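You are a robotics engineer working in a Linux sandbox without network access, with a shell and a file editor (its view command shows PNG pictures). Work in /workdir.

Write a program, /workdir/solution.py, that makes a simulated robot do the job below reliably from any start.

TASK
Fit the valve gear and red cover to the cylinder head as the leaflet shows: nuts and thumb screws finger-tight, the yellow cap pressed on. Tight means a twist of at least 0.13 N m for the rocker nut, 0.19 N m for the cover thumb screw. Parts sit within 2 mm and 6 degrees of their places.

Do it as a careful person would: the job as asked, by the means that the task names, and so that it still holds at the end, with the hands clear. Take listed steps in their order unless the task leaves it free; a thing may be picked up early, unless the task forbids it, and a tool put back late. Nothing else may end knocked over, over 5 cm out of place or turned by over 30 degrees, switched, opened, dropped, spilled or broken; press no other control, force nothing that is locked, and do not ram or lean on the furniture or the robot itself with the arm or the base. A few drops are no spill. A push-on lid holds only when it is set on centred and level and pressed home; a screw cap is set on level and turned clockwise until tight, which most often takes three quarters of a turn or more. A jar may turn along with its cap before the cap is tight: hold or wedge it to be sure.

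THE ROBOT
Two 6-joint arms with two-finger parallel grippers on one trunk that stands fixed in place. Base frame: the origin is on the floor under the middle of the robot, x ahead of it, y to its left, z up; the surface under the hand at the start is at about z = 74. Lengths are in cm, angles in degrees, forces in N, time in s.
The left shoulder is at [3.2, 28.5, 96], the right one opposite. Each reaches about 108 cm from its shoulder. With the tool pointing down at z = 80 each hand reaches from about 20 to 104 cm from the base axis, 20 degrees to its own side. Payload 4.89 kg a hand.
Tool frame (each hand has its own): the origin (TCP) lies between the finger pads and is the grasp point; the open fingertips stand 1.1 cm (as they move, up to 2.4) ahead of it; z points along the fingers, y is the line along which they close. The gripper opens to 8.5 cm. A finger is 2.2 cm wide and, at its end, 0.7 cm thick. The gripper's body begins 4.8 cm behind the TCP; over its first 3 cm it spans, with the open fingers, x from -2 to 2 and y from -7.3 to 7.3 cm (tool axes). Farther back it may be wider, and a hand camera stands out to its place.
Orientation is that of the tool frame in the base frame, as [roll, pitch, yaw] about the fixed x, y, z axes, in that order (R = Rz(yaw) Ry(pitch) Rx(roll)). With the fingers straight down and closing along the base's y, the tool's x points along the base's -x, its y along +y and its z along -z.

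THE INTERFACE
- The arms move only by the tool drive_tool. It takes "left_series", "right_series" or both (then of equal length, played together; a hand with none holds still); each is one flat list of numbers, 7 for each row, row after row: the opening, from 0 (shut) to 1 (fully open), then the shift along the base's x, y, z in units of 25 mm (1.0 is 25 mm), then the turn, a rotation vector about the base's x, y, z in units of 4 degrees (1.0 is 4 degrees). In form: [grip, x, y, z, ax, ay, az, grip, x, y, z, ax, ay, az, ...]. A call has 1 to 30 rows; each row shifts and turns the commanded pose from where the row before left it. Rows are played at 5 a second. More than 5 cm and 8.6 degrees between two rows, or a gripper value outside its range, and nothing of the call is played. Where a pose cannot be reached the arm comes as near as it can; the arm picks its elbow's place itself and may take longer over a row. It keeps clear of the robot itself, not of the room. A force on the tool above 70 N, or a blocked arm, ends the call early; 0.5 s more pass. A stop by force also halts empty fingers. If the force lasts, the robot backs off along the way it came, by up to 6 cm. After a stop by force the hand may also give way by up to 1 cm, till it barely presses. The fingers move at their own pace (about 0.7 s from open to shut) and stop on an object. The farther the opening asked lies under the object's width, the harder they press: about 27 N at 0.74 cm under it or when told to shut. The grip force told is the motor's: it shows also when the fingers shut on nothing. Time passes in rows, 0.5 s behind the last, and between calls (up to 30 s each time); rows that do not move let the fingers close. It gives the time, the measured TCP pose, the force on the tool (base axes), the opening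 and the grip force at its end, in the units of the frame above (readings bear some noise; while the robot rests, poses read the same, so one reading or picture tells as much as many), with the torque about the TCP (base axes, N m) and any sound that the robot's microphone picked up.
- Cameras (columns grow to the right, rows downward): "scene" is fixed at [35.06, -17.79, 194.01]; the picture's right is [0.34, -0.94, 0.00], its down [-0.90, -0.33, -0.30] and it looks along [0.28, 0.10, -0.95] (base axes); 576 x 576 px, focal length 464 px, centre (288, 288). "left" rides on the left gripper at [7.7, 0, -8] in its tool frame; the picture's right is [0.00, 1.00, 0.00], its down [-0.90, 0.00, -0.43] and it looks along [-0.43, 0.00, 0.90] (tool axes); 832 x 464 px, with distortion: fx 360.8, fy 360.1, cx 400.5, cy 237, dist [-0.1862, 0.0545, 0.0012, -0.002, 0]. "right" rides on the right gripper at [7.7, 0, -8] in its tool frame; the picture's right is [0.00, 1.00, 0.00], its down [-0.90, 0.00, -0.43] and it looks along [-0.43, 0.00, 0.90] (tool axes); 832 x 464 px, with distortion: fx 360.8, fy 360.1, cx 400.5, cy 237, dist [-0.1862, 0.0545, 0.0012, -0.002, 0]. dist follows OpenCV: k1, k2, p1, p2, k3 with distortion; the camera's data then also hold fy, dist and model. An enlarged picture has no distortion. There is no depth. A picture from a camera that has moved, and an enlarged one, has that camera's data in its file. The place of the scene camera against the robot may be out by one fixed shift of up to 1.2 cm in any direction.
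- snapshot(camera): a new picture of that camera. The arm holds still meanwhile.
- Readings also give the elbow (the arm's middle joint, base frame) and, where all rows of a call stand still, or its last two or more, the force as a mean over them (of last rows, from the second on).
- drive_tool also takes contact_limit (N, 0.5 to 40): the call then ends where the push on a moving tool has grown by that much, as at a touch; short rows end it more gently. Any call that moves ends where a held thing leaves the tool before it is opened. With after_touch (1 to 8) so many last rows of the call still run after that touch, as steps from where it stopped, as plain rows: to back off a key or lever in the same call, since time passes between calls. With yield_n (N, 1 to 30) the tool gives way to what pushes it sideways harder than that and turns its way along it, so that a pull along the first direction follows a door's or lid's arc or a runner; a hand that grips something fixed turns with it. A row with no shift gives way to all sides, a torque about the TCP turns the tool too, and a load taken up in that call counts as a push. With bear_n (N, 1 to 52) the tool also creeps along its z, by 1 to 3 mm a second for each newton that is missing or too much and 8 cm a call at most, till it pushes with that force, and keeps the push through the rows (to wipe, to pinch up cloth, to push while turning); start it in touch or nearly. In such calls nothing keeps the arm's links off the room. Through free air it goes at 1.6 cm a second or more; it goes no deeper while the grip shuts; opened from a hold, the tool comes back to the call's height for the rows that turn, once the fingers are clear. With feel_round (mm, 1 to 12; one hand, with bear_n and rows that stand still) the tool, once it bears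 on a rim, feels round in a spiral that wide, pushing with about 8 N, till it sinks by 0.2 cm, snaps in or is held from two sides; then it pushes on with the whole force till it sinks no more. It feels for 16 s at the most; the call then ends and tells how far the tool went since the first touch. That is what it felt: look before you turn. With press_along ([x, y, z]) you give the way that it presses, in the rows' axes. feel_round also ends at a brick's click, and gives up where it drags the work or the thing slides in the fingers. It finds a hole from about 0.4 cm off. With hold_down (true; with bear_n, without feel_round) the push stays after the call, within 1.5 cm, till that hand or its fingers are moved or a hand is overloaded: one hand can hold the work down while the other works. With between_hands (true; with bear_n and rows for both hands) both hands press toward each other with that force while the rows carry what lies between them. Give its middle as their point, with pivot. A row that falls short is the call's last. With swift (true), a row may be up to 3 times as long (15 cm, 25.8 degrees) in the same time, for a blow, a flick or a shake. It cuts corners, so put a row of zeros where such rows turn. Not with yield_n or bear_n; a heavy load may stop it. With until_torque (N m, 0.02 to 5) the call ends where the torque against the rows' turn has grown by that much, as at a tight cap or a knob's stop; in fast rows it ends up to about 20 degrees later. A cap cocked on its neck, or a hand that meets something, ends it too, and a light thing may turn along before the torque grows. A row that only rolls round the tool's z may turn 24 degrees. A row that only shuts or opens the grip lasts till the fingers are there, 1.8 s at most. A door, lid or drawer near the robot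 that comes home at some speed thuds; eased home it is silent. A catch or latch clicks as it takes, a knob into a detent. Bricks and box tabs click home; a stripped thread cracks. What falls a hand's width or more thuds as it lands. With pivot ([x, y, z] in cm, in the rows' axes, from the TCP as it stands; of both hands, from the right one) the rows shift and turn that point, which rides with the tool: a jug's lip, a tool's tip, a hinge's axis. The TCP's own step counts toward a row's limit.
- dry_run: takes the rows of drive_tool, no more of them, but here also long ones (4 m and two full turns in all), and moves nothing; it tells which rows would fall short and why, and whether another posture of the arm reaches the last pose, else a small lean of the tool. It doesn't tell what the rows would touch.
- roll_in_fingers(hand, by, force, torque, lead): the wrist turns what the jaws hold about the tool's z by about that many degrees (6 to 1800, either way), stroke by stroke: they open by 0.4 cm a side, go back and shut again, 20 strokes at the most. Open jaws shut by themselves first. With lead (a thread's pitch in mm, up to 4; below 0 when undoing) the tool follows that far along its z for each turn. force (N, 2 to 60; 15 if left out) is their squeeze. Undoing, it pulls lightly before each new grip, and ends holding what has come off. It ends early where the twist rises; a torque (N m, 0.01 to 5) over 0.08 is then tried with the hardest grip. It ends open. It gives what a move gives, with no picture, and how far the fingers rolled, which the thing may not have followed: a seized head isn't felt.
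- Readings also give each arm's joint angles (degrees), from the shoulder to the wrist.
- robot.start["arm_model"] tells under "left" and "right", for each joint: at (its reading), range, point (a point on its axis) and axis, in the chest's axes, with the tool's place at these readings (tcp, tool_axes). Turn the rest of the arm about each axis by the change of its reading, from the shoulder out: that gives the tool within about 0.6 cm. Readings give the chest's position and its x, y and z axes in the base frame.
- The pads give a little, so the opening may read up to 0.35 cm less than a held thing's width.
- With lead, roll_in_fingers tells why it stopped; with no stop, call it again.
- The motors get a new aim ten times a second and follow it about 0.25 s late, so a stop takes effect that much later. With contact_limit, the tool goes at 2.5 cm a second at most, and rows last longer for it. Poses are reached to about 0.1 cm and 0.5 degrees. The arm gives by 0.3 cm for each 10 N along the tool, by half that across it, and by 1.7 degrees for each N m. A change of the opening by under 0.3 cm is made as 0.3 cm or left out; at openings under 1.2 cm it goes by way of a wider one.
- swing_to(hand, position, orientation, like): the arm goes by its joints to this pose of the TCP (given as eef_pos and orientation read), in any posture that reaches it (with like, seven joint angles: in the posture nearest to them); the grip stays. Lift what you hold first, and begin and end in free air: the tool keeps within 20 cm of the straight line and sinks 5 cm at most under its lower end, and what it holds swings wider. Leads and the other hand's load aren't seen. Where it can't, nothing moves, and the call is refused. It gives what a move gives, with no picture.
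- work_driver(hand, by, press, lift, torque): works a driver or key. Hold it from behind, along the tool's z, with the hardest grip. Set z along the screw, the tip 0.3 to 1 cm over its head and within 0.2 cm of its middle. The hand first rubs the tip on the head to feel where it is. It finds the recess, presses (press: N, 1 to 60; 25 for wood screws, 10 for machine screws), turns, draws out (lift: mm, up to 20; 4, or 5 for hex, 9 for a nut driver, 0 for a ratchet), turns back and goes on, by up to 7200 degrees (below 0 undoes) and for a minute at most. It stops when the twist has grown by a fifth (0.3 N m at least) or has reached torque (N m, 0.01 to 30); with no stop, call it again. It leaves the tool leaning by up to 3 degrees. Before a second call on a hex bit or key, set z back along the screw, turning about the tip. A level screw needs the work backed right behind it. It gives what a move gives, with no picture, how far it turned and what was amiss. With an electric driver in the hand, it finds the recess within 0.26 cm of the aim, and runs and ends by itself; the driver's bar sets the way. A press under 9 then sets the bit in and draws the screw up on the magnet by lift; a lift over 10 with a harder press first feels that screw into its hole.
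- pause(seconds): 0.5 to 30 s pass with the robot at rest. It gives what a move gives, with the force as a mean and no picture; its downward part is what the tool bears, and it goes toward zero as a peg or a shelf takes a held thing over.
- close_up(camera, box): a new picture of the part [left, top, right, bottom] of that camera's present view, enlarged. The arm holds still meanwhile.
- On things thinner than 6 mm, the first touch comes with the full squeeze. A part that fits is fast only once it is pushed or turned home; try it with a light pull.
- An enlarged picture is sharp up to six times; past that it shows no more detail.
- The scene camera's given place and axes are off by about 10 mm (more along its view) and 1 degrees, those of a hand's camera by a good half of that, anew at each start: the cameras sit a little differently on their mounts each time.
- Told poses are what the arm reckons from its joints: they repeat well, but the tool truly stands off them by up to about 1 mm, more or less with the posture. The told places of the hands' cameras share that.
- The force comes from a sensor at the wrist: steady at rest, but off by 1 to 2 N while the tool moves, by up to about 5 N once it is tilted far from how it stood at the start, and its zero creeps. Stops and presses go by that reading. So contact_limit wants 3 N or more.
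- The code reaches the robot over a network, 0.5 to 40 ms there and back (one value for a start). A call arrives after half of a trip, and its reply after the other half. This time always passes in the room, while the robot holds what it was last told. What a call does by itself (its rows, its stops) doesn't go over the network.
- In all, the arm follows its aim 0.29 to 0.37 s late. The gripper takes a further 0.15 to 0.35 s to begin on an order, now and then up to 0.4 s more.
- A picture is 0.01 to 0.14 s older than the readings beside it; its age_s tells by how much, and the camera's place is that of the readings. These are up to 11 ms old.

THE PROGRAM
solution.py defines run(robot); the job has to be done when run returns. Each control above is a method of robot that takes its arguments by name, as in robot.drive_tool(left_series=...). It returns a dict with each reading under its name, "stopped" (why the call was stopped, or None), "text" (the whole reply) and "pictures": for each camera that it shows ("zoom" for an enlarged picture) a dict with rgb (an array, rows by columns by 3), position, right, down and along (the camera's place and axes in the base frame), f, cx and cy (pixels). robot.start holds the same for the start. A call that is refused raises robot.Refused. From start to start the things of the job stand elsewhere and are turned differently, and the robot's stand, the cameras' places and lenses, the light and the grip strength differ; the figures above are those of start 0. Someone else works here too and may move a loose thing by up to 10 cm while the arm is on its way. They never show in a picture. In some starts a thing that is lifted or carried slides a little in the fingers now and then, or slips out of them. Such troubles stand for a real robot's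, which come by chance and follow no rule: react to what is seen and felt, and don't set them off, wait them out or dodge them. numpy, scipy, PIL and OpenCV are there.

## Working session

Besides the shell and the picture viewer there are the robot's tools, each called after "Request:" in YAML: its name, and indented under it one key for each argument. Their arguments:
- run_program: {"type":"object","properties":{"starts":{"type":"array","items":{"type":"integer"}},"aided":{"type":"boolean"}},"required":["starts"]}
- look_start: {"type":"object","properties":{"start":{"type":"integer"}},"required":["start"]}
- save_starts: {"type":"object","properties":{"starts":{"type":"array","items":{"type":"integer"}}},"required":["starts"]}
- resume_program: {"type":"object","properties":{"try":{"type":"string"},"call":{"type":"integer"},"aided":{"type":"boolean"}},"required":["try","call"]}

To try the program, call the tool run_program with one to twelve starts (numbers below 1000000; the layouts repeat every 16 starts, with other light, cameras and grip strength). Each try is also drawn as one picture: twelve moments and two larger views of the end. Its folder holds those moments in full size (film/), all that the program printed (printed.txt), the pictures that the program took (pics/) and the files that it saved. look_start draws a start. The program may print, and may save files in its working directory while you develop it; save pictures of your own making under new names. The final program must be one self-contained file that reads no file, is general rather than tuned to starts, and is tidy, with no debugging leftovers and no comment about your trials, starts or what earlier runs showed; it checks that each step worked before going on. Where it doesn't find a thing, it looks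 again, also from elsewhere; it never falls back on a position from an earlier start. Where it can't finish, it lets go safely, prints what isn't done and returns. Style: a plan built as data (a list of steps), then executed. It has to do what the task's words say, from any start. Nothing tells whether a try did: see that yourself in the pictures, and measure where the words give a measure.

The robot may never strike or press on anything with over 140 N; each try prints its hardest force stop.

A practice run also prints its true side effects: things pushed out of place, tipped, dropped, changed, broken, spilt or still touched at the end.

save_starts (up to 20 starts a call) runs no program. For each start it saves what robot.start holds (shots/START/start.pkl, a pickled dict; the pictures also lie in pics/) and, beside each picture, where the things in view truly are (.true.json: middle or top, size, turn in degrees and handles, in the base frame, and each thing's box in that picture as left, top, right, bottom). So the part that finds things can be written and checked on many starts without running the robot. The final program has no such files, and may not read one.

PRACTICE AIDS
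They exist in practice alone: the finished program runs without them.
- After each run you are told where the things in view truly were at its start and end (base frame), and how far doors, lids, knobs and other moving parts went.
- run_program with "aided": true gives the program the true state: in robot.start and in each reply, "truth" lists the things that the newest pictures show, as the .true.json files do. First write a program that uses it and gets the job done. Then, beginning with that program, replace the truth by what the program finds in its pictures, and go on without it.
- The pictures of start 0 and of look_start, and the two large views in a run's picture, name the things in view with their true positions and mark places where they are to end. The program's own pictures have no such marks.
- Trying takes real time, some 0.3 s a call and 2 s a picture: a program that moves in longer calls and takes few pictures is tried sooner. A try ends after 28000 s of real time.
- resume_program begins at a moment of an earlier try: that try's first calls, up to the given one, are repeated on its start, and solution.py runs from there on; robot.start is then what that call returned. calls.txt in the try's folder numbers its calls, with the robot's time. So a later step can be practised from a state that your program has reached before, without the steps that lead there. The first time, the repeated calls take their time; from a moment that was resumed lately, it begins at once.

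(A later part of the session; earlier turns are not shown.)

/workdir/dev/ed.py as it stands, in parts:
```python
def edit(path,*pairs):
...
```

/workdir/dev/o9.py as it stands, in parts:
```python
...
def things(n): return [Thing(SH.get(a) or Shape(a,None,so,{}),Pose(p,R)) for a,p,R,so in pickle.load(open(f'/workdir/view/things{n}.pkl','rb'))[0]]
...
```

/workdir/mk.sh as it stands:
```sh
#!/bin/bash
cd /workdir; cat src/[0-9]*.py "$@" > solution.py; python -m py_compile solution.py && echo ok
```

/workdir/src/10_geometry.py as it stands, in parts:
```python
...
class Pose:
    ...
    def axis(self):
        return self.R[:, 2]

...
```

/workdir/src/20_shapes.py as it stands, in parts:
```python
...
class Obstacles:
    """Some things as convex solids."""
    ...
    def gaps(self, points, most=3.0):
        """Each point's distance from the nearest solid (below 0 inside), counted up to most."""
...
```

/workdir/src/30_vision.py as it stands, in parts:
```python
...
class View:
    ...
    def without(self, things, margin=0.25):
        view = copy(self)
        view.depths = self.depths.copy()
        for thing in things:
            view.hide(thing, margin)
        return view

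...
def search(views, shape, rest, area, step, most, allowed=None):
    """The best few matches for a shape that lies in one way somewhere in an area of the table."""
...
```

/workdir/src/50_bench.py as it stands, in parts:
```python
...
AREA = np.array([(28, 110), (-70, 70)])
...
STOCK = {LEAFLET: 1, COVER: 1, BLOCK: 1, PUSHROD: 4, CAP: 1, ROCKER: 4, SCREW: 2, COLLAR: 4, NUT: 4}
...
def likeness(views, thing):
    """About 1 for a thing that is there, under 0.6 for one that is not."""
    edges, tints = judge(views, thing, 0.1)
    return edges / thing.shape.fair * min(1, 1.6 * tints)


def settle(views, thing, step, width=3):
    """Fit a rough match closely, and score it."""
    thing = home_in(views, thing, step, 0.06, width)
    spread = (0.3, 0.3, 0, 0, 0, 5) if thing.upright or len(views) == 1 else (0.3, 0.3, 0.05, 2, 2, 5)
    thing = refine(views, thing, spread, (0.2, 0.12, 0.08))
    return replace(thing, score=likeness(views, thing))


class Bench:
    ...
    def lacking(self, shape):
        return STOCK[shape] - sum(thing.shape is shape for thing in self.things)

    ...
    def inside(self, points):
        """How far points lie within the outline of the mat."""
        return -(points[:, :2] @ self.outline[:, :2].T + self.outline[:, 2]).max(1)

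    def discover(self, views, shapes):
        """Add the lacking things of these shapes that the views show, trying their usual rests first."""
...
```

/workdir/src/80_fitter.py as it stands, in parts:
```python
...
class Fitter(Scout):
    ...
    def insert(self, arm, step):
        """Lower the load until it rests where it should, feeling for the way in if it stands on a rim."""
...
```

```bash
cd /workdir && cat src/50_bench* src/60_robot* src/70_planning*
```

```text
# ---------------------------------------------------------------- what stands on the bench

AREA = np.array([(28, 110), (-70, 70)])
CELLS = grid(*(span(*ends, 1) for ends in AREA), [TABLE])
STOCK = {LEAFLET: 1, COVER: 1, BLOCK: 1, PUSHROD: 4, CAP: 1, ROCKER: 4, SCREW: 2, COLLAR: 4, NUT: 4}


def blobs(cells, width):
    """The outlines (x, y) of those patches of marked cells that are at least so wide."""
    marked = cells.reshape(1 + np.ptp(AREA, axis=1)).astype(np.uint8)
    opened = cv2.morphologyEx(marked, cv2.MORPH_OPEN, np.ones((width, width)))
    outlines = cv2.findContours(opened, cv2.RETR_EXTERNAL, cv2.CHAIN_APPROX_SIMPLE)[0]
    return [(outline[:, 0, ::-1] + AREA[:, 0]).astype(np.float32) for outline in outlines]


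def likeness(views, thing):
    """About 1 for a thing that is there, under 0.6 for one that is not."""
    edges, tints = judge(views, thing, 0.1)
    return edges / thing.shape.fair * min(1, 1.6 * tints)


def settle(views, thing, step, width=3):
    """Fit a rough match closely, and score it."""
    thing = home_in(views, thing, step, 0.06, width)
    spread = (0.3, 0.3, 0, 0, 0, 5) if thing.upright or len(views) == 1 else (0.3, 0.3, 0.05, 2, 2, 5)
    thing = refine(views, thing, spread, (0.2, 0.12, 0.08))
    return replace(thing, score=likeness(views, thing))


class Bench:
    """What is known of the bench: its outline, and the things on it."""

    def __init__(self):
        self.head = None
        self.things = []
        self.outline = None
        self.doubted = []               # finds that did not bear a closer look, or could not be got at

    def others(self, *without):
        return [thing for thing in self.things if thing not in without]

    def obstacles(self, *without):
        return Obstacles(self.others(*without))

    def loose(self, shape):
        return [thing for thing in self.things if thing.shape is shape and not thing.seat]

    def lacking(self, shape):
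        return STOCK[shape] - sum(thing.shape is shape for thing in self.things)

    @property
    def work(self):
        """What the next part goes onto: the head, or the cover once that is on."""
        return next((thing for thing in self.things if thing.shape is COVER and thing.seat), self.head)

    def place_work(self, pose):
        self.head.pose = pose
        for thing in self.things:
            if thing.seat:
                thing.pose = pose @ thing.seat

    def inside(self, points):
        """How far points lie within the outline of the mat."""
        return -(points[:, :2] @ self.outline[:, :2].T + self.outline[:, 2]).max(1)

    def discover(self, views, shapes):
        """Add the lacking things of these shapes that the views show, trying their usual rests first."""
        bare, guesses = [view.without(self.things) for view in views], []
        ranks = max(len(shape.rests) for shape in shapes)
        for rank in range(ranks):
            obstacles = self.obstacles()
            for shape in shapes:
                if self.lacking(shape) and rank < len(shape.rests):
                    step = np.clip(shape.radius / 18, 0.25, 0.9)
                    guesses += [settle(bare, guess, step / 2) for guess in search(
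                        bare, shape, shape.rests[rank], AREA, step, 2 * self.lacking(shape) + 3,
                        lambda spots: (self.inside(spots) > 0) & (obstacles.gaps(spots) > 0))]
            for guess in sorted(guesses, key=lambda thing: self.doubt(thing) - thing.score):
                sure = guess.score > (0.85 + self.doubt(guess) if rank < ranks - 1 else 0.62)
                if sure and self.lacking(guess.shape) and likeness(bare, guess) > 0.6:
                    self.things.append(guess)
                    bare = [view.without([guess]) for view in bare]

    def doubt(self, thing):
        return 0.3 * any(old.shape is thing.shape and np.linalg.norm(old.point - thing.point) < 2 for old in self.doubted)

    def discover_rods(self, views):
        """Add the pushrods that stand in the holes of their block."""
        rods = [Thing(PUSHROD, block.pose @ Pose((0, y, 0.6))) for block in self.loose(BLOCK) for y in BLOCK_HOLES]
        for rod in rods:
            rod.score = judge(views, rod, 0.1)[0]
        rods.sort(key=lambda rod: -rod.score)
        self.things += [rod for rod in rods[:self.lacking(PUSHROD)] if rod.score > 0.19]

    def add_clutter(self, views, width, height):
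        """Note whatever else covers the mat as boxes of some height."""
        covered = tint_share([view.without(self.things) for view in views], MAT, CELLS) < 0.3
        for outline in blobs(covered & (self.inside(CELLS) > 1) & (self.obstacles().gaps(CELLS) > 1), width):
            centre, size, yaw = cv2.minAreaRect(outline)
            solid = box(*((-side / 2 - 0.5, side / 2 + 0.5) for side in size), (0, height))
            self.things.append(Thing(Shape("clutter", None, [solid], {}), Pose((*centre, TABLE), turn(yaw * Z))))

    def take_stock(self, views):
        """Find all that is not yet fitted anew, the big things first."""
        self.things = [thing for thing in self.things if thing.seat or thing.shape in (HEAD, LEAFLET)]
        mat = np.vstack(blobs(tint_share(views, MAT, CELLS) > 0.5, 7))
        self.outline = ConvexHull(cv2.boxPoints(cv2.minAreaRect(mat))).equations
        for shape in (LEAFLET, COVER, BLOCK):
            self.discover(views, [shape])
        self.discover_rods(views)
        self.add_clutter(views, 5, 14)
        self.discover(views, [CAP, ROCKER, SCREW, COLLAR, NUT, PUSHROD])
        self.add_clutter(views, 1, 2)


# ---------------------------------------------------------------- moving about and looking round

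OVERVIEWS = ((54, 24, -25), (54, 5, 0), (44, 14, 0), (64, 14, -10))          # x, y and yaw, for the left arm
CALIBRATION_VIEWS = (                                                        # yaw, tilt, distance, sideways
    (0, 0, 34, 0), (0, 0, 28, 10), (0, -25, 26, 0), (0, 0, 26, -10), (35, 10, 28, 0), (80, -15, 26, 7), (125, 0, 24, 0),
    (60, 20, 30, -7), (0, 0, 21, 0), (-45, 20, 24, 0), (-90, 0, 34, -8), (-135, -10, 26, 5), (-175, 0, 22, 0))
SURVEYS = (                                                                  # x, y, yaw, tilt, distance
    ((46, 12, 0, 15, 40), (46, 38, 0, 15, 40), (68, 38, 0, 15, 40), (68, 12, 0, 15, 40), (88, 12, 0, 8, 40), (88, 38, 0, 8, 40)),
    ((46, 6, 20, 5, 34), (46, 32, -20, 5, 34), (64, 44, -40, 10, 34), (62, 16, 60, 15, 34), (76, 4, 30, 25, 34),
     (80, 26, -30, 20, 34), (92, 20, 0, 0, 40), (90, 44, 0, 0, 40)))


class Scout:
    """Moves the arms about the bench, clear of all that is known, and finds things."""

    def __init__(self, robot):
        self.robot = robot
        self.arms = [Arm(robot, "left"), Arm(robot, "right")]
        self.bench = Bench()
        self.surveys = 0

    # ---- travel

    def route(self, arm, goal, margin=1.5):
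        """The lowest way up, across and down to the goal that keeps the hand and its load clear."""
        obstacles = self.bench.obstacles()
        points = gripper_skin(round(max(arm.opening, arm.asked), 1))
        if arm.load:
            points = np.vstack([points, arm.load.skin])

        def clear(a, b):
            for pose in arm.between(a, b, 2.0):
                body = arm.body(pose, points)
                if arm.slack(pose) < 0 or body[:, 2].min() < TABLE + margin or obstacles.gaps(body).min() < margin:
                    return False
            return True

        def climb(pose, height):
            """Straight up as far as the arm reaches, and the rest of the way toward the shoulder."""
            top = pose
            while top.p[2] < height - 0.05 and arm.slack(top.raised(min(1, height - top.p[2]))) >= 0:
                top = top.raised(min(1, height - top.p[2]))
            inner = top.raised(height - top.p[2])
            for _ in range(20):
                if arm.slack(inner) < 0:
                    inner = inner.shifted(unit((arm.shoulder - inner.p) * (1, 1, 0)))
            return top, inner

        for extra in span(0, 30, 2):
            height = max(arm.aim.p[2], goal.p[2]) + extra
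            stops = [*climb(arm.aim, height), *climb(goal, height)[::-1]]
            if all(clear(a, b) for a, b in zip(stops, stops[1:])):
                return stops
        raise Trouble(f"the {arm.side} arm finds no clear way")

    def travel(self, arm, goal):
        """Take a hand to a pose in free air. The other arm makes room first."""
        for other in self.arms:
            if other is not arm and np.linalg.norm(other.pose.p - self.parking(other).p) > 2:
                self.follow(other, self.parking(other))
        self.follow(arm, goal)

    def follow(self, arm, goal):
        for stop in self.route(arm, goal) + [goal]:
            if np.linalg.norm(stop.p - arm.aim.p) > 0.1 or not np.allclose(stop.R, arm.aim.R, atol=0.002):
                arm.go(stop, step=3.0 if arm.load else 4.5)

    @staticmethod
    def parking(arm):
        return Pose((42, 56 * arm.sign, 110), pointing_down(0))

    def can_stand(self, arm, pose, margin=2.5):
        body = arm.body(pose, gripper_skin(FULL_OPENING))
        return arm.slack(pose) > 0.5 and self.bench.obstacles().gaps(body).min() > margin

    # ---- finding the head, and calibrating on it

    def find_head(self):
        for (x, y, yaw), arm in product(OVERVIEWS, self.arms):
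            self.travel(arm, Pose((x, y * arm.sign, 114), pointing_down(yaw * arm.sign)))
            view = arm.look()
            arm.mat = view.mat_chroma()
            guesses = search([view], HEAD, HEAD.rests[0], ((45, 92), (-30, 30)), 0.6, 8)
            head = max((home_in([view], guess, 0.3, 0.15, 5) for guess in guesses), key=lambda thing: thing.score)
            head = refine([view], head, (1, 1, 0.7, 0, 0, 3), (0.4, 0.3, 0.2))
            if judge([view], head, 0.15)[0] > 0.45:
                self.bench.head = head
                self.bench.things.append(head)
                return
        raise Trouble("the cylinder head was not found")

    def calibrate(self, arm):
        """Find how the camera sits on the hand, from views of the head from all sides."""
        head = self.bench.head
        for farther in (0, 4):
            arm.mount, views = CAMERA, []
            for yaw, tilt, distance, sideways in CALIBRATION_VIEWS:
                axes = pointing_down(yaw * arm.sign, tilt)
                pose = arm.aimed(head.point + Z + sideways * arm.sign * axes[:, 1], distance + farther, axes)
                if self.can_stand(arm, pose):
                    self.travel(arm, pose)
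                    views.append(arm.look(head.point + Z, 17))
                    if arm.mat is None:
                        arm.mat = arm.look().mat_chroma()
            if views and fit_mount(views, head):
                return
        raise Trouble(f"the {arm.side} camera could not be calibrated")

    # ---- finding the parts

    def lookout(self, arm, point, yaw, tilt, distance):
        """A pose high over the bench from which the camera sees a point, leaning outward if need be."""
        for less in range(0, 60, 4):
            pose = arm.aimed(point, distance + less / 4, pointing_down(yaw, tilt - less))
            pose = pose.raised(max(0, (98 if self.bench.loose(LEAFLET) else 104) - pose.p[2]))
            if self.can_stand(arm, pose):
                return pose
        return None

    def survey(self):
        """Look over the whole bench with both cameras, from other places than last time."""
        views = []
        for arm in sorted(self.arms, key=lambda arm: abs(arm.pose.p[1])):
            arm.set_opening(FULL_OPENING)
            for x, y, yaw, tilt, distance in SURVEYS[self.surveys % len(SURVEYS)]:
                if pose := self.lookout(arm, np.array([x, y * arm.sign, TABLE]), yaw * arm.sign, tilt, distance):
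                    self.travel(arm, pose)
                    views.append(arm.look())
        self.surveys += 1
        self.bench.take_stock(views)


# ---------------------------------------------------------------- choosing how to hold and place a thing

PLAY = 0.9          # by how much the fingers stand wider than a thing, going down to it
LOOK = 8.0          # the height over a grasp from which a thing is first looked at


def grasps(thing):
    """Tool poses that pinch a thing as it lies and keep the fingertips off its support."""
    for pinch in thing.shape.pinches:
        point = thing.pose @ (pinch.height * Z)
        for closing in (thing.pose.R @ turn(bearing * Z) @ X for bearing in pinch.bearings):
            room = min(pinch.drop, point[2] - TABLE - 0.15 - (pinch.width / 2 + 1.1) * abs(closing[2]))
            for tilt in range(-48, 49, 8) if abs(closing[2]) < 0.6 else ():
                axis = turn(tilt * closing) @ unit(closing * closing[2] - Z)
                across = np.cross(closing, axis)
                for aside in (0, 0.35, 0.7, 0.9):           # toward the lower corner of the pads
                    depth = min(pinch.drop, (room - (1.1 - aside) * abs(across[2])) / -axis[2])
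                    if depth > 0.5 * pinch.drop:
                        break
                if depth > 0.15:
                    tcp = point + np.sign(across[2]) * aside * across - (finger_reach(pinch.width) - depth) * axis
                    yield pinch, Pose(tcp, np.c_[across, closing, axis])


def spins(shape, pose, step=15):
    """The poses in which a shape looks the same as in this one."""
    return [pose @ Pose(R=turn(angle * Z)) for angle in range(0, 360, shape.symmetry or step)]


def lean(tool):
    return angle_between(tool.axis, -Z)


def strain(arm, tool):
    """How awkward a pose is for an arm; infinite if it cannot get there from above."""
    slack = min(arm.slack(tool), arm.slack(tool.raised(LOOK)))
    if slack < 0.7:
        return np.inf
    return (max(0, 1 - slack / 4) + (lean(tool) / 30) ** 2 + (tool.R[2, 1] / 0.25) ** 2 + (arm.roll(tool) / 130) ** 2
            + max(0, -arm.sign * tool.p[1] / 25) ** 2)


def crowding(arm, tool, opening, obstacles):
    """How near the hand comes to other things; infinite if it would touch them."""
    body = arm.body(tool, gripper_skin(round(opening, 1)))
    hand = body[len(gripper_skin(round(opening, 1))) - len(HAND_SKIN):]
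    gap = min(obstacles.gaps(body, 1.5).min(), obstacles.gaps(hand, 2.0).min() - 0.5, hand[:, 2].min() - TABLE - 0.8)
    return np.inf if gap < 0.1 or body[:, 2].min() < TABLE + 0.05 else 1.5 * (1 - gap / 1.5) ** 2


def best_placing(arm, load, pinch, goals, steepest, obstacles, bound=np.inf):
    """The cost and the goal that suit a load best; the goal is None if none costs under bound."""
    tools = [(goal @ load.inverse(), goal) for goal in goals]
    best = None
    for cost, tool, goal in sorted(((strain(arm, tool), tool, goal) for tool, goal in tools if lean(tool) < steepest),
                                   key=lambda option: option[0]):
        if cost >= bound:
            break
        cost += crowding(arm, tool, pinch.width + PLAY, obstacles)
        if cost < bound:
            bound, best = cost, goal
    return bound, best


@dataclass
class Way:
    """A way to pick up a thing."""
    arm: Arm
    thing: Thing
    pinch: Pinch
    tool: Pose


def best_way(arms, thing, goals, steepest, obstacles, fitting):
    """The easiest way to take a thing so that it can be set down at one of the goals, or None.

    For fitting, a thing is held by its first pinch, with its foot in sight of the camera.
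    """
    options = [(strain(arm, tool) + 0.3 * thing.shape.pinches.index(pinch), Way(arm, thing, pinch, tool))
               for (pinch, tool), arm in product(grasps(thing), arms)
               if not fitting or pinch is thing.shape.pinches[0] and (tool.inverse() @ thing.pose.p)[0] > -1.5]
    bound, best = np.inf, None
    for cost, way in sorted(options, key=lambda option: option[0]):
        if cost >= bound:
            break
        load = way.tool.inverse() @ thing.pose
        if all(lean(goal @ load.inverse()) >= steepest for goal in goals):
            continue
        cost += crowding(way.arm, way.tool, way.pinch.width + PLAY, obstacles)
        if cost < bound:
            eyes = [(way.tool.raised(height) @ way.arm.mount).p for height in (LOOK, 2)]
            cost += sum(2.0 for eye in eyes if not obstacles.in_sight(thing.point, eye))
            placing, goal = best_placing(way.arm, load, way.pinch, goals, steepest, obstacles, bound - cost)
            if goal:
                bound, best = cost + placing, way
    return best


def free_poses(bench, thing):
    """Poses in which a thing can be left on a roomy patch of the mat, within easy reach."""
    spots, obstacles = grid(span(40, 70, 2), span(-44, 44, 2), [TABLE]), bench.obstacles(thing)
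    room = np.minimum(obstacles.gaps(spots, 16), bench.inside(spots))
    merit = np.minimum(room, 8 + 0.5 * thing.shape.radius) - 0.02 * np.linalg.norm(spots - thing.point, axis=1)
    (axes, height), poses = thing.shape.rests[0], []
    for _ in range(3):
        spot = spots[merit.argmax()]
        merit[np.linalg.norm(spots - spot, axis=1) < 8] = -np.inf
        for yaw in range(0, 360, 30):
            turned = thing.moved(Pose(R=turn(yaw * Z) @ axes))
            middle = (turned.corners.min(0) + turned.corners.max(0)) / 2
            left = turned.moved(turned.pose.shifted(spot - np.r_[middle[:2], turned.point[2] - height]))
            if min(obstacles.gaps(left.skin).min(), bench.inside(left.corners).min()) > 1:
                poses.append(left.pose)
    return poses
```

```bash
cd /workdir && cat src/80_fitter*; cat dev/dbg.py rs.sh tr.sh
```

```text
# ---------------------------------------------------------------- fitting the parts

class Moved(Trouble):
    """A thing is not quite where it should be, but it is known where it is."""


def sight_load(arm):
    """See how the load sits in the fingers, where it may have slid, twisted or swung."""
    held, view = arm.held, arm.look_at(arm.held, 1.0)
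    shape, (across, closing, along) = held.shape, arm.pose.R.T
    slender, step = shape in (PUSHROD, SCREW), yaw_step(shape, 0.1)
    twists = step * np.arange(-12, 13) if shape in (ROCKER, COVER, SCREW) else [0]
    moves = np.array(list(product(twists, step * np.arange(-12, 13) if slender else [0])))
    turns = [turn(twist * along + swing * closing) @ held.pose.R for twist, swing in moves]
    slides = span(-0.6, 0.6, 0.1)
    spots = held.point + slides[:, None] * across
    shifts = np.hypot(np.linalg.norm([axes[:, 2] - held.pose.axis if slender else axes[:, 1] - held.pose.R[:, 1]
                                      for axes in turns], axis=1)[:, None] * shape.radius, slides)
    scores = match([view], shape, turns, spots, 0.08)[0] - 0.15 * np.sqrt(shifts)
    k, j = np.unravel_index(scores.argmax(), scores.shape)
    held = held.moved(Pose(spots[j] - shape.mark * turns[k][:, 2], turns[k]))
    ray = unit(held.point - view.camera.p)
    spread = (0.1, 0.1, 0.02, *[2 if slender else 0.7] * 3)
    held = refine([view], held, spread, (0.15, 0.1, 0.06), turn_onto(Z, ray))
    arm.load = held.moved(arm.pose.inverse() @ held.pose)


class Fitter(Scout):
    """Picks up the parts and fits them."""

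    # ---- picking up

    def sight(self, arm, thing, reach, views):
        """Look at a loose thing once more, and better its pose."""
        if thing.shape is PUSHROD and thing.upright:
            return self.sight_rod(arm, thing)
        views.append(arm.look_at(thing, reach + 0.7).without(self.bench.others(thing)))
        seen = settle(views[-1:], thing, reach / 5, 5)
        if seen.score < 0.5:
            self.bench.doubted.append(thing)
            raise Trouble(f"a {thing.shape.name} is not where it was")
        shift = np.abs(seen.corners - thing.corners).max()
        thing.pose = (seen if thing.upright or shift > 0.8 else settle(views, seen, 0)).pose
        if shift > 0.8:
            raise Moved(f"a {thing.shape.name} lies a little elsewhere")

    def sight_rod(self, arm, rod):
        """A standing pushrod mirrors the wood, so it is placed by its block."""
        block = self.bench.loose(BLOCK)[0]
        seen = settle([arm.look(rod.pose @ (3 * Z), 14)], block, 0.15)
        if seen.score < 0.35:
            raise Trouble("the pushrod block is not where it was")
        rod.pose = seen.pose @ block.pose.inverse() @ rod.pose
        block.pose = seen.pose

    def take(self, way):
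        arm, thing, pinch, views = way.arm, way.thing, way.pinch, []
        hold = thing.pose.inverse() @ way.tool
        arm.set_opening(pinch.width + PLAY)
        self.travel(arm, way.tool.raised(LOOK))
        self.sight(arm, thing, 1.2, views)
        arm.go((thing.pose @ hold).raised(2.5), 0.5, contact_limit=8)
        self.sight(arm, thing, 0.5, views)
        tool = thing.pose @ hold
        arm.trim(tool.raised(2.5))
        if arm.feel_down(tool.p[2], 0.3) and arm.pose.p[2] > tool.p[2] + 0.25:
            raise Trouble(f"the fingers touched something on their way to a {thing.shape.name}")
        arm.drive([arm.aim])
        self.sight(arm, thing, 0.3, views)
        arm.set_opening(0)
        if abs(arm.opening - pinch.width) > 0.35:
            arm.set_opening(max(arm.opening, pinch.width) + PLAY)
            raise Trouble(f"the fingers did not close on the {thing.shape.name}")
        self.bench.things.remove(thing)
        load = arm.pose.inverse() @ thing.pose
        load = load.turned(hold.R.T @ load.R.T, load @ (pinch.height * Z))
        arm.load, arm.pinch = thing.moved(load.shifted(-(load @ (pinch.height * Z)) * Y)), pinch
        arm.go(arm.aim.raised(4), 1.5)
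        sight_load(arm)

    # ---- setting down

    def let_go(self, arm):
        """Open the fingers and lift them off the load; gives the thing as it was left."""
        thing, arm.load = arm.held, None
        self.bench.things.append(thing)
        arm.set_opening(arm.opening + PLAY)
        arm.go(arm.aim.raised(5), 1.5)
        return thing

    def places_aside(self, thing):
        return [goal.raised(0.3) for pose in free_poses(self.bench, thing) for goal in spins(thing.shape, pose, 30)]

    def set_aside(self, arm):
        """Put the load down on a free patch of the mat."""
        goal = best_placing(arm, arm.load.pose, arm.pinch, self.places_aside(arm.held), 75, self.bench.obstacles())[1]
        if not goal:
            raise Trouble(f"there is no room to put the {arm.load.shape.name} down")
        self.travel(arm, (goal @ arm.load.pose.inverse()).raised(2.5))
        sight_load(arm)
        arm.feel_down(arm.pose.p[2] - 4)
        thing = self.let_go(arm)
        thing.pose = goal.raised(-0.3).shifted((thing.point - thing.moved(goal).point) * (1, 1, 0))

    def make_way(self, things):
        """Move one of the things to where it is easier to take, or else a part that lies beside them."""
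        gaps = {other: Obstacles(things).gaps(other.skin, 8).min() for other in self.bench.others(*things)
                if other.shape in (SCREW, ROCKER, COLLAR, NUT, CAP) and not other.seat}
        for thing in things + sorted((other for other in gaps if gaps[other] < 6), key=gaps.get):
            if way := best_way(self.arms, thing, self.places_aside(thing), 70, self.bench.obstacles(thing), fitting=False):
                self.take(way)
                self.set_aside(way.arm)
                return True
        return False

    # ---- putting in place

    def sight_work(self, arm, point):
        """Better the pose of the head, as this camera sees it from here."""
        work = self.bench.work
        hiding = [thing for thing in self.bench.things if thing.seat and work.shape is HEAD]
        view = arm.look(point, 16).without(hiding + ([arm.held] if arm.load else []), 0.15)
        seen = refine([view], work, (0.15, 0.15, 0, 0, 0, 0.3), (0.2, 0.1, 0.06, 0.04))
        if judge([view], seen, 0.1)[0] > 0.25:
            self.bench.place_work(seen.pose)

    def seats(self, step):
        return spins(step.shape, (self.bench.head.pose @ Pose(step.seat)).raised(step.proud))

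    def line_up(self, arm, step):
        """Bring the load straight over its seat. Gives the tool's height with the load at rest there."""
        goal = best_placing(arm, arm.load.pose, arm.pinch, self.seats(step), step.steepest + 12, self.bench.obstacles())[1]
        if not goal:
            raise Trouble(f"the {step.shape.name} cannot be fitted as it is held")
        hover = step.entry - step.proud + 1.6
        self.travel(arm, (goal @ arm.load.pose.inverse()).raised(hover))
        for _ in range(3):
            sight_load(arm)
            self.sight_work(arm, goal.p + step.entry * Z)
            held = arm.held
            goal = min(self.seats(step), key=lambda seat: np.linalg.norm(turn_vector(seat.R @ held.pose.R.T)))
            if step.shape.symmetry < 90:
                goal = Pose(goal.p, turn_onto(held.pose.axis, Z) @ held.pose.R)
            tool = goal @ arm.load.pose.inverse()
            arm.trim(tool.raised(hover))
            if np.abs(arm.held.corners - held.corners).max() < 0.35:
                break
        return tool.p[2]

    def insert(self, arm, step):
        """Lower the load until it rests where it should, feeling for the way in if it stands on a rim."""
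        for _ in range(3):
            height = self.line_up(arm, step)
            hover = arm.aim
            arm.feel_down(height - 0.7)
            if arm.pose.p[2] > height + 0.25:
                arm.bear(8, 1, feel_round=3)
                arm.feel_down(height - 0.7)
            print('insert', round(arm.pose.p[2] - height, 2))
            if abs(arm.pose.p[2] - height) < 0.25 or step.shape is CAP:
                return
            arm.go(arm.aim.raised(hover.p[2] - arm.aim.p[2]), 0.5)
        raise Trouble(f"the {step.shape.name} does not go into its place")

    def inspect(self, arm, thing, step):
        """See that a part sits in its place, and note it as fitted."""
        others = self.bench.others(thing)
        thing.seat = Pose(step.seat)
        self.bench.place_work(self.bench.head.pose)
        view = arm.look_at(thing).without([other for other in others if thing.shape is not COVER], 0)
        seen = refine([view], home_in([view], thing, 0.1, 0.06, 2), (0.1, 0.1, 0, 0, 0, 5), (0.15, 0.08))
        print('inspect', step.shape.name, seen.pose.p - thing.pose.p, round(seen.pose.yaw - thing.pose.yaw, 1), np.round(judge([view], seen, 0.1), 2))

    # ---- the ways to finish a part

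    def leave(self, arm, step):
        self.inspect(arm, self.let_go(arm), step)

    def grip_from_above(self, arm, step):
        """Let go of a screw that stands in its hole, and come down round its knob."""
        pinch, thing = arm.pinch, self.let_go(arm)
        thing.pose = self.seats(step)[0]
        tool = Pose(thing.pose @ ((pinch.height + finger_reach(pinch.width) - 0.7) * Z), pointing_down(0))
        self.travel(arm, tool.raised(3))
        self.sight_work(arm, thing.point)
        arm.trim(Pose(np.r_[self.seats(step)[0].p[:2], tool.p[2] + 3], tool.R))
        arm.feel_down(tool.p[2], 0.3)
        return thing

    def tighten(self, arm, step):
        """Roll the part between the fingers until it is tight."""
        if lean(arm.pose) > 3:
            thing = self.grip_from_above(arm, step)
        else:
            thing, arm.load = arm.held, None
            self.bench.things.append(thing)
        rolled, start = 0, arm.pose.p[2]
        for _ in range(6):
            reply = self.robot.roll_in_fingers(hand=arm.side, by=1800, force=15, torque=step.twist, lead=step.lead)
            arm.read(reply, retake=True)
            rolled += reply["fingers rolled"]
            if "twist" in (arm.stopped or ""):
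                break
        print('rolled', rolled, round(arm.pose.p[2] - start, 2), arm.stopped)
        arm.asked = arm.opening
        arm.go(arm.aim.raised(5), 1.5)
        self.inspect(arm, thing, step)

    def press(self, arm, step):
        """Push the cap home."""
        print('cap touch', arm.held.pose.p - self.bench.work.pose.p)
        for force in (10, 20, 30):
            arm.bear(force, 2)
            arm.drive([arm.aim] * 2)
            print('cap pressed', force, arm.held.pose.p - self.bench.work.pose.p, arm.force, arm.stopped)
        thing = self.let_go(arm)
        self.inspect(arm, thing, step)
        arm.set_opening(0)
        arm.trim(Pose(self.seats(step)[0].p + 6.5 * Z, arm.aim.R))
        arm.feel_down(arm.pose.p[2] - 5)
        print('top', arm.pose.p - self.bench.work.pose.p)
        arm.bear(40, 3)
        arm.go(arm.aim.raised(2), 0.5)
        arm.feel_down(arm.pose.p[2] - 5)
        print('top', arm.pose.p - self.bench.work.pose.p)
        arm.go(arm.aim.raised(5), 1.5)

    # ---- what a step of the plan does; each tells whether the step is done

    def fit(self, step):
        """Take one of the loose parts and fit it, or bring one to where it can be taken."""
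        seats = self.seats(step)
        things = sorted(self.bench.loose(step.shape), key=lambda thing: np.linalg.norm(thing.point - seats[0].p))
        if not things:
            raise Trouble(f"no {step.shape.name} is in sight")
        for thing in things:
            if way := best_way(self.arms, thing, seats, step.steepest, self.bench.obstacles(thing), fitting=True):
                self.take(way)
                self.insert(way.arm, step)
                step.finish(self, way.arm, step)
                return True
        if not self.make_way(things):
            self.bench.doubted += things
            raise Trouble(f"there is no way to take a {step.shape.name}")
        return False

    def lay_ready(self, step):
        """Move those parts that the fitted cover would be in the way of."""
        cover = Thing(COVER, self.bench.head.pose)
        for thing in self.bench.loose(step.shape):
            obstacles = Obstacles(self.bench.others(thing, *self.bench.loose(COVER)) + [cover])
            if not best_way(self.arms, thing, self.seats(step), step.steepest, obstacles, fitting=True) and self.make_way([thing]):
                return False
        return True

    def free_hands(self):
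        """Get both hands empty and clear of the bench."""
        for arm in self.arms:
            if arm.pose.p[2] < 95:
                arm.move(arm.aim.raised(6), 1.5, rest=2)
            if arm.load:
                self.set_aside(arm)

    def carry_out(self, step):
        """Do a step; after any trouble, free the hands, look again and try anew."""
        trouble = None
        for _ in range(10):
            try:
                if trouble:
                    self.free_hands()
                    if not isinstance(trouble, Moved):
                        self.survey()
                trouble = None
                if step.do(self, step):
                    return
            except Trouble as error:
                print(f"Trying again: {error}.")
                trouble = error
        raise Trouble(f"the {step.shape.name} took too many tries")

    def withdraw(self):
        """Leave the hands empty and well clear; a load that finds no free patch is lowered where it is."""
        for arm in self.arms:
            with suppress(Trouble):
                self.free_hands()
            with suppress(Trouble):
                if arm.load:
                    arm.feel_down(TABLE)
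                    self.let_go(arm)
                self.follow(arm, self.parking(arm))


# ---------------------------------------------------------------- the plan

@dataclass
class Step:
    shape: Shape
    seat: tuple                 # where its foot ends, in the head's frame
    entry: float                # how far over the seat it comes to its hole or stud
    finish: Callable = Fitter.leave
    steepest: float = 2         # how far the tool may lean when it sets the part in
    proud: float = 0.0          # how far over the seat it rests until it is screwed or pressed home
    twist: float = 0.0
    lead: float = 0.0           # mm a turn
    do: Callable = Fitter.fit


CLOSING = (
    [Step(SCREW, (0, y, 0), 7.5, Fitter.tighten, steepest=65, proud=0.45, twist=0.28, lead=1.0) for y in BOSSES]
    + [Step(CAP, (0, 0, 8.3), 1.5, Fitter.press, proud=0.45)])
PLAN = (
    [Step(PUSHROD, (HOLE_X, y, -4.4), 4.4, steepest=55) for y in STATIONS]
    + [Step(ROCKER, (STUD_X, y, 2.5), 3.35) for y in STATIONS]
    + [Step(COLLAR, (STUD_X, y, 4.0), 1.85) for y in STATIONS]
    + [Step(NUT, (STUD_X, y, 5.0), 0.85, Fitter.tighten, proud=0.72, twist=0.2, lead=1.25) for y in STATIONS]
    + [replace(step, do=Fitter.lay_ready) for step in CLOSING[1:]]
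    + [Step(COVER, (0, 0, 0), 6.5)]
    + CLOSING)


def run(robot):
    fitter, steps = Fitter(robot), list(PLAN)
    try:
        fitter.find_head()
        for arm in fitter.arms:
            fitter.calibrate(arm)
        fitter.survey()
        while steps:
            fitter.carry_out(steps[0])
            steps.pop(0)
        print("All parts are fitted.")
    except (Trouble, robot.Refused) as trouble:
        print(f"Stopped: {trouble}. Not fitted: {', '.join(step.shape.name for step in steps if step.do is Fitter.fit)}.")
    fitter.withdraw()


# ---- debug wrapper (development only)
import pickle as _pk, time as _time, io as _io, base64 as _b64, sys as _sys
np.set_printoptions(precision=2,suppress=True,linewidth=200)
TAG=['']; NV=[0]; NC=[0]; RESUME=None; UNTIL=99; TRUTH=[None]
_SH={s.name:s for s in globals().values() if isinstance(s,Shape)}
def _trace(*a):
    with open('trace.txt','a') as f: print(*a,file=f)
def _log(e):
    with open('log.pkl','ab') as f: _pk.dump(e,f)
_vinit=View.__init__
def _view(self,picture,arm):
    _vinit(self,picture,arm)
    who=[f.f_code.co_name for f in (_sys._getframe(k) for k in (2,3,4))]
    who=[w for w in who if w not in('look','look_at','_w')][0]
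    _log(dict(tag=TAG[0]+who,side=arm.side,p=arm.pose.p,R=arm.pose.R,opening=arm.opening,mount=(arm.mount.p,arm.mount.R),mat=arm.mat,
        pic={k:v for k,v in picture.items() if k!='rgb'},png=cv2.imencode('.png',self.rgb,[cv2.IMWRITE_PNG_COMPRESSION,1])[1]))
    self.index=NV[0]; NV[0]+=1; _trace('  view',self.index,who)
View.__init__=_view
_refine=refine
def refine(views,thing,*a,**k):
    out=_refine(views,thing,*a,**k); name=thing.shape.name; P=out.pose
    if len(views)==1 or _sys._getframe(2).f_code.co_name=='sight':
        with open('fits.pkl','ab') as f: _pk.dump((views[-1].index,name,P.p,P.R),f)
        if TAG[0]:
            _trace('    fit',name,P.p,'yaw %.1f axis'%P.yaw,P.axis,'moved',P.p-thing.pose.p,'edges %.2f'%judge(views,out,.1)[0])
    return out
_sl=sight_load
def sight_load(arm):
    a=arm.load; _sl(arm); b=arm.load; d=np.abs(a.corners-b.corners).max()
    _trace('    load',b.point,'shift',b.point-a.point,'turn',turn_vector(b.pose.R@a.pose.R.T).round(1))
    if d>.25: print('  slide',a.shape.name,NV[0]-1,b.point-a.point,turn_vector(b.pose.R@a.pose.R.T).round(1))
class _Proxy:
    def __init__(s,robot): s._r=robot; s.start=robot.start; s.Refused=robot.Refused
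    def __getattr__(s,name):
        def call(**k):
            NC[0]+=1
            r=getattr(s._r,name)(**k)
            if r.get('truth'): TRUTH[0]=r['truth']
            if name not in('close_up','snapshot'):
                side=k.get('hand') or ('left' if 'left_series' in k else 'right')
                rows=np.reshape(k.get(side+'_series',np.zeros(7)),(-1,7))
                _trace(NC[0],name[:5],side[0],len(rows),np.round(rows[:,1:4].sum(0)*2.5,2),{a:b for a,b in k.items() if 'series' not in a and a!='hand'} or '',
                    '->',r[side+'_eef_pos'],r[side+'_orientation'],'F',r[side+'_wrist_force'],'M',r[side+'_moment'],'w',r[side+'_grip_width'],(r['stopped'] or '')[:60],
                    *[l for l in r['text'].split('\n') if ':' in l and not l.startswith(('left','right','chest','time','stopped'))],'t',r['time_s'])
            return r
        return call
class _P(_pk.Pickler):
    def persistent_id(s,o):
        if isinstance(o,_Proxy): return 'robot'
        if isinstance(o,Shape) and _SH.get(o.name) is o: return o.name
        if isinstance(o,Pinch): return next((sh.name,k) for sh in _SH.values() for k,p in enumerate(sh.pinches) if p is o)
        if isinstance(o,type) and globals().get(o.__name__) is o and o.__module__==Pose.__module__: return ('class',o.__name__,0)
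def _load(data,robot):
    class U(_pk.Unpickler):
        def persistent_load(s,i):
            if i=='robot': return robot
            if isinstance(i,tuple): return globals()[i[1]] if len(i)==3 else _SH[i[0]].pinches[i[1]]
            return _SH[i]
    return U(_io.BytesIO(data)).load()
def _save(fitter,k):
    with open(f'state_{k:02d}.pkl','wb') as f: _P(f,protocol=4).dump((fitter,k,NC[0]))
class _Done(BaseException): pass
_fit=Fitter.carry_out
def _w(self,step):
    k=next(i for i,s in enumerate(PLAN) if s is step); _save(self,k)
    if k>=UNTIL: raise _Done
    TAG[0]=f'{k}:'; _trace('==== step',k,step.shape.name,'call',NC[0]); print(f'[{k} c{NC[0]} v{NV[0]}]',end=' ')
    return _fit(self,step)
Fitter.carry_out=_w
_run=run
def run(robot):
    global Fitter
    robot=_Proxy(robot)
    try:
        if RESUME:
            fitter,k,NC[0]=_load(_b64.b64decode(RESUME),robot)
            _resume(fitter,k)
        else: _run(robot)
    except _Done: print('stopped for debugging at call',NC[0])
def _resume(fitter,k):
    for step in PLAN[k:]: fitter.carry_out(step)
    _save(fitter,len(PLAN))
    fitter.withdraw()
#!/bin/bash
# rs.sh RUN STEP [UNTIL] [extra files]: build solution.py to resume at that step
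cd /workdir; f=runs/$1/state_$(printf %02d $2).pkl
python - <<E > /tmp/resume.py
import base64
print('RESUME=%r'%base64.b64encode(open('$f','rb').read()).decode()); print('UNTIL=${3:-99}')
E
grep -h "==== step $2 " runs/$1/trace.txt || tail -1 runs/$1/printed.txt
./mk.sh dev/dbg.py /tmp/resume.py "${@:4}"
#!/bin/bash
# tr.sh RUN STEP : compact trace of a step
sed -n "/==== step $2 /,/==== step $(($2+1)) /p" /workdir/runs/$1/trace.txt | sed -e 's/ M \[[^]]*\]//' -e "s/{'contact_limit': \([0-9]*\)}/cl\1/" -e 's/stopped in row \([0-9]*\).*force on the tool.*/TOUCH\1/' -e 's/ t [0-9.]*$//' -e 's/drive //' -e 's/  */ /g' -e 's/, /,/g' | cut -c1-170
```

```bash
cd /workdir && cat dev/o7.py dev/p1.py dev/ed.py dev/o9.py dev/off.py dev/o5.py; cat dev/v.py; ls runs view | head -80
```

```text
from o5 import *
for run in RUNS:
    n=int(run.split('start')[1])
    if sys.argv[1:] and str(n) not in sys.argv[1:]: continue
    V,head=load(run); B=Bench(); B.things=[head]; print(n,end=' '); t0=time.time(); B.take_stock(V); things=B.things; print('\n  ',*[sh.name[-4:]+':'+','.join(str(round(100*t.score)) for t in things if t.shape is sh) for sh in STOCK],round(time.time()-t0),end='s ')
    err=[(round(min(np.linalg.norm((u.pose@(.6*X if u.shape is ROCKER else 0*X))[:2]-t['centre'][:2]) for u in things),2),t['name'],t['centre']) for t in truth(n) if t['name']!='pushrod']
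    print('err',max(err) if max(err)[0]>.25 else max(err)[0],flush=True)
    pickle.dump(([(t.shape.name,t.pose.p,t.pose.R,t.shape.solids) for t in things],B.outline),open(f'/workdir/view/things{n}.pkl','wb'))
from o9 import *
def bench(n):
    b=Bench(); b.things=things(n); b.head=[t for t in b.things if t.shape is HEAD][0]
    b.outline=pickle.load(open(f'/workdir/view/things{n}.pkl','rb'))[1]; return b
class Dry(Fitter):
    def take(s,way):
        s.way=way; t=way.thing; arm=way.arm; arm.aim=arm.pose=way.tool.raised(4); s.bench.things.remove(t)
        arm.load=t.moved(way.tool.inverse()@t.pose); arm.pinch=way.pinch; arm.opening=way.pinch.width; arm.asked=0
        s.msg=f'{t.shape.name:12s} {t.point.round(1)} {arm.side[0]} lean {lean(way.tool):.0f} roll {arm.roll(way.tool):.0f} pinch {way.pinch.width} at {arm.load.pose@(way.pinch.height*Z)}'
    def put(s,arm,goal,h):
        tool=goal@arm.load.pose.inverse(); st=s.route(arm,tool.raised(h)); t=arm.load.moved(goal); s.bench.things.append(t); arm.load=None
        s.msg+=f' -> lean {lean(tool):.0f} up {st[1].p[2]:.0f}'; return t
    def set_aside(s,arm):
        goal=best_placing(arm,arm.load.pose,arm.pinch,s.places_aside(arm.held),75,s.bench.obstacles())[1]
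        s.put(arm,goal.raised(-.3),2.8); print('RELAY',s.msg,goal.p.round(),f'{time.time()-s.t0:.1f}s')
    def insert(s,arm,step):
        goal=best_placing(arm,arm.load.pose,arm.pinch,s.seats(step),step.steepest+12,s.bench.obstacles())[1]
        t=s.put(arm,goal,step.entry-step.proud+1.6); t.seat=Pose(step.seat); s.bench.place_work(s.bench.head.pose)
        if lean(s.way.tool)>1 or time.time()-s.t0>4: print('     ',s.msg,f'{time.time()-s.t0:.1f}s')
if __name__=='__main__':
  for n in map(int,sys.argv[1:]):
    f=Dry(Fake(n)); f.bench=bench(n); print('==',n,f.bench.head.pose.p,flush=True)
    for step in PLAN:
        step=replace(step,finish=lambda *a:0)
        try:
            for k in range(4):
                f.t0=time.time()
                if step.do(f,step): break
            else: print('LOOP',step.shape.name)
        except Trouble as e:
            print('FAIL',e,[t.point.round(1) for t in f.bench.loose(step.shape)],f'{time.time()-f.t0:.1f}s')
            for a in f.arms: a.load=None
def edit(path,*pairs):
    path='/workdir/'+path; s=open(path).read()
    for a,b in pairs:
        if isinstance(a,tuple):
            i=s.index(a[0]); j=s.index(a[1],i) if a[1] else len(s); s=s[:i]+b+s[j:]
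        else:
            assert s.count(a)==1,(path,a,s.count(a)); s=s.replace(a,b)
    open(path,'w').write(s)
from o6 import *
SH={s.name:s for s in (HEAD,LEAFLET,BLOCK,PUSHROD,ROCKER,COLLAR,NUT,COVER,SCREW,CAP)}
def things(n): return [Thing(SH.get(a) or Shape(a,None,so,{}),Pose(p,R)) for a,p,R,so in pickle.load(open(f'/workdir/view/things{n}.pkl','rb'))[0]]
def rn(n): return [r for r in RUNS if r.endswith(f'start{n}')][0]
if __name__=='__main__':
    ims=[]
    for r in RUNS:
        n=int(r.split('start')[1]); im=ortho(load(r)[0],1.)
        px=lambda P:np.c_[(YS[-1]-P[:,1])/CELL,(XS[-1]-P[:,0])/CELL].round().astype(np.int32)
        for t in things(n):
            col=(0,0,255) if t.shape is SCREW else (255,0,255) if t.shape.name=='clutter' else (255,255,0)
            if t.shape not in (HEAD,COVER,BLOCK):
                for so in t.shape.solids[:1 if t.shape is LEAFLET else 9]: cv2.polylines(im,[cv2.convexHull(px(t.pose@so))],True,col,1)
        eq=pickle.load(open(f'/workdir/view/things{n}.pkl','rb'))[1]; d=(CELLS@eq[:,:2].T+eq[:,2]).max(1).reshape(len(XS),len(YS))[::-1,::-1]; im[abs(d)<.15]=(0,255,0)
        ims.append(cv2.putText(im,str(n),(5,20),0,.7,(0,255,255),2))
    sheet(ims,'/workdir/view/a.png',3)
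import os,sys,glob,pickle,json,time,types
sys.path.insert(0,'/workdir/dev')
exec(''.join(open(f).read() for f in sorted(glob.glob('/workdir/src/[0-9]*.py'))))
from sheet import sheet
np.set_printoptions(precision=2,suppress=True,linewidth=200)
class Fake:
    def __init__(s,n): s.start=pickle.load(open(f'/workdir/shots/{n}/start.pkl','rb'))
def start_views(n):
    r=Fake(n); out=[]
    for side in('left','right'):
        A=Arm(r,side); p=dict(r.start['pictures'][side])
        K=np.array([[p['f'],0,p['cx']],[0,p['fy'],p['cy']],[0,0,1]]); K2=np.array([[400,0,416],[0,400,280],[0,0,1.]])
        p['rgb']=cv2.undistort(p['rgb'],K,np.array(p['dist']),None,K2); p.update(f=400,cx=416,cy=280); out.append(View(p,A)); A.mat=out[-1].mat_chroma()
    return out
def records(run):
    with open(f'/workdir/runs/{run}/log.pkl','rb') as f:
        while True:
            try: yield pickle.load(f)
            except EOFError: return
def run_views(run,tags=None,idx=None):
    r=Fake(0); arms={s:Arm(r,s) for s in('left','right')}; out=[]
    for i,e in enumerate(records(run)):
        if (tags is None or any(e['tag'].startswith(t) for t in tags)) and (idx is None or i in idx):
            A=arms[e['side']]; A.pose=Pose(e['p'],e['R']); A.opening=e['opening']; A.mount=Pose(*e['mount']); A.mat=e['mat']
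            v=View(dict(e['pic'],rgb=cv2.imdecode(e['png'],1)),A); v.tag=e['tag']; v.index=i; out.append(v)
    return out
def truth(n):
    seen={}
    for k in (n%16,n%16+16):
      for c in('scene','left','right'):
        for t in json.load(open(f'/workdir/shots/{k}/pics/000_{c}.true.json'))['things']: seen[(t['name'],tuple(t['centre']))]=t
    return list(seen.values())
def show(view,things=(),k=1,mask=False,label=None):
    im=cv2.resize(view.rgb[:,:,::-1],None,fx=k,fy=k,interpolation=cv2.INTER_CUBIC)
    if mask: im[cv2.resize(np.minimum(view.depths,999),im.shape[1::-1])<900,0]=200
    for t in things:
        u,n,v,_=view.trace(t.shape.edges,t.pose.R,t.pose.p[None])
        for q in u[v]: cv2.circle(im,(int(((q.real+.5)*k-.5)*16),int(((q.imag+.5)*k-.5)*16)),14,(0,255,0),-1,cv2.LINE_AA,4)
    cv2.putText(im,label or f"{getattr(view,'index','')} {getattr(view,'tag','')}",(5,22),0,.8,(0,255,255),2)
    return im
from off import *
CELL=.25; XS,YS=span(28,112,CELL),span(-68,68,CELL); CELLS=grid(XS,YS)
def load(run):
    V=run_views(run,['survey']); p,R=pickle.load(open(f'/workdir/runs/{run}/head.pkl','rb'))
    return V,Thing(HEAD,Pose(p,R))
RUNS=sorted([os.path.basename(os.path.dirname(f)) for f in glob.glob('/workdir/runs/01[4-7]*/head.pkl')],key=lambda r:int(r.split('start')[1]))
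def ortho(V,h=.6):
    P=np.c_[CELLS,np.full(len(CELLS),TABLE+h)]; best=np.full(len(P),1e9); im=np.zeros((len(P),3),np.uint8)
    for v in V:
        u,s=v.project(P); d=np.linalg.norm(P[:,:2]-v.camera.p[:2],axis=1); k=s&(d<best); best[k]=d[k]; im[k]=lookup(v.rgb,u[k])[:,::-1]
    return im.reshape(len(XS),len(YS),3)[::-1,::-1].copy()
if __name__=='__main__':
    sheet([cv2.putText(ortho(load(r)[0]),r[9:],(5,20),0,.7,(0,255,255),2) for r in RUNS],'/workdir/view/a.png',3)
# v.py RUN idx... : sheet of views with the last fits drawn
from off import *
SH={s.name:s for s in (HEAD,LEAFLET,BLOCK,PUSHROD,ROCKER,COLLAR,NUT,COVER,SCREW,CAP)}
def fits(run):
    out={}
    with open(f'/workdir/runs/{run}/fits.pkl','rb') as f:
        while True:
            try: i,n,p,R=pickle.load(f)
            except EOFError: return out
            if n in SH: out.setdefault(i,{})[n]=Thing(SH[n],Pose(p,R))
def full(run): return run if os.path.isdir(f'/workdir/runs/{run}') else os.path.basename(glob.glob(f'/workdir/runs/{run}*')[0])
if __name__=='__main__':
    run=full(sys.argv[1]); idx=[]
    for a in sys.argv[2:]:
        if a[0].isdigit(): idx+=list(range(int(a.split('-')[0]),int(a.split('-')[-1])+1))
    F=fits(run); ims=[]
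    for v in run_views(run,idx=idx):
        im=show(v,[] if 'raw' in sys.argv else F.get(v.index,{}).values(),mask='mask' in sys.argv)
        if 'crop' in sys.argv:
            h,w=im.shape[:2]; im=np.ascontiguousarray(im[:,(w-h)//2:(w+h)//2]); cv2.putText(im,f'{v.index} {v.tag}',(5,h-10),0,.8,(0,255,255),2)
        ims.append(im)
    cols=next((int(a[1:]) for a in sys.argv if a[0]=='c' and a[1:].isdigit()),3)
    sheet(ims,'/workdir/view/a.png',cols)
runs:
002_start0
003_start2
004_start2
006_start2
007_start2
008_start18
008_start2
009_start2
010_start2
011_start2
014_start10
014_start3
015_start0
015_start1
015_start11
015_start12
015_start13
015_start2
015_start4
015_start5
015_start6
015_start7
015_start8
015_start9
016_start14
016_start15
017_start2
018_start2
019_start1
019_start14
019_start4

view:
a.png
b.png
c.png
d.png
e.png
m0.png
m1.png
m2.png
m3.png
things0.pkl
things1.pkl
things10.pkl
things12.pkl
things13.pkl
things14.pkl
things15.pkl
things2.pkl
things3.pkl
things4.pkl
things5.pkl
things7.pkl
things8.pkl
things9.pkl
```

```bash
cd /workdir && cat > /tmp/e.py <<'E'
import sys; sys.path.insert(0,'dev')
from ed import edit
edit('src/50_bench.py',
(('    def discover(self, views, shapes):','    def discover_rods'),'''    def discover(self, views, shapes):
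        """Add the lacking things of these shapes that the views show, trying their usual rests first."""
        bare, guesses = [view.without(self.things) for view in views], []
        ranks = max(len(shape.rests) for shape in shapes)
        for rank in range(ranks):
            obstacles = self.obstacles()
            for shape in shapes:
                if self.lacking(shape) and rank < len(shape.rests):
                    step, farthest = np.clip(shape.radius / 18, 0.25, 0.9), 1 + shape.radius if rank else np.inf
                    guesses += [settle(bare, guess, step / 2) for guess in search(
                        bare, shape, shape.rests[rank], AREA, step, 2 * self.lacking(shape) + 3,
                        lambda spots: (self.inside(spots) > 0) & (abs(obstacles.gaps(spots, 20) - farthest / 2) < farthest / 2
                                                                  if rank else obstacles.gaps(spots) > 0))]
            for guess in sorted(guesses, key=lambda thing: self.doubt(thing) - thing.score):
                sure = guess.score > (0.85 + self.doubt(guess) if rank < ranks - 1 else 0.62)
                if sure and self.lacking(guess.shape) and likeness(bare, guess) > 0.6:
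                    self.things.append(guess)
                    bare = [view.without([guess]) for view in bare]

    def doubt(self, thing):
        """How much a find is to be doubted: it has failed before, or it lies oddly, or leans on nothing."""
        failed = any(old.shape is thing.shape and np.linalg.norm(old.point - thing.point) < 2 for old in self.doubted)
        axes, height = thing.shape.rests[0]
        odd = abs(thing.pose.axis[2] - axes[2, 2]) > 0.12
        props = Obstacles(other for other in self.things if other.shape in STOCK or other is self.head)
        return 0.3 * failed + odd * (0.15 + 0.5 * (props.gaps(thing.corners).min() > 0.8))

'''),
("""                    step, farthest = np.clip(shape.radius / 18, 0.25, 0.9), 1 + shape.radius if rank else np.inf
""","""                    step = np.clip(shape.radius / 18, 0.25, 0.9)
"""),
("""(abs(obstacles.gaps(spots, 20) - farthest / 2) < farthest / 2
                                                                  if rank else obstacles.gaps(spots) > 0))]""","(obstacles.gaps(spots) > 0))]"))
edit('src/50_bench.py',("guess.score > (0.85 + self.doubt(guess) if rank < ranks - 1 else 0.62)","guess.score - self.doubt(guess) > (0.8 if rank < ranks - 1 else 0.3) and guess.score > 0.62"))
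E
python /tmp/e.py; export OMP_NUM_THREADS=1 OPENBLAS_NUM_THREADS=1; cd dev; (python o7.py 0 1 2 3 4 5 7 > /tmp/o7a.txt 2>&1 &) ; (python o7.py 8 9 10 12 13 14 15 > /tmp/o7b.txt 2>&1 &); cd ..; echo 'PLAN=PLAN[16:]' > /tmp/u.py; ./mk.sh dev/dbg.py /tmp/u.py
```

```text
ok
```

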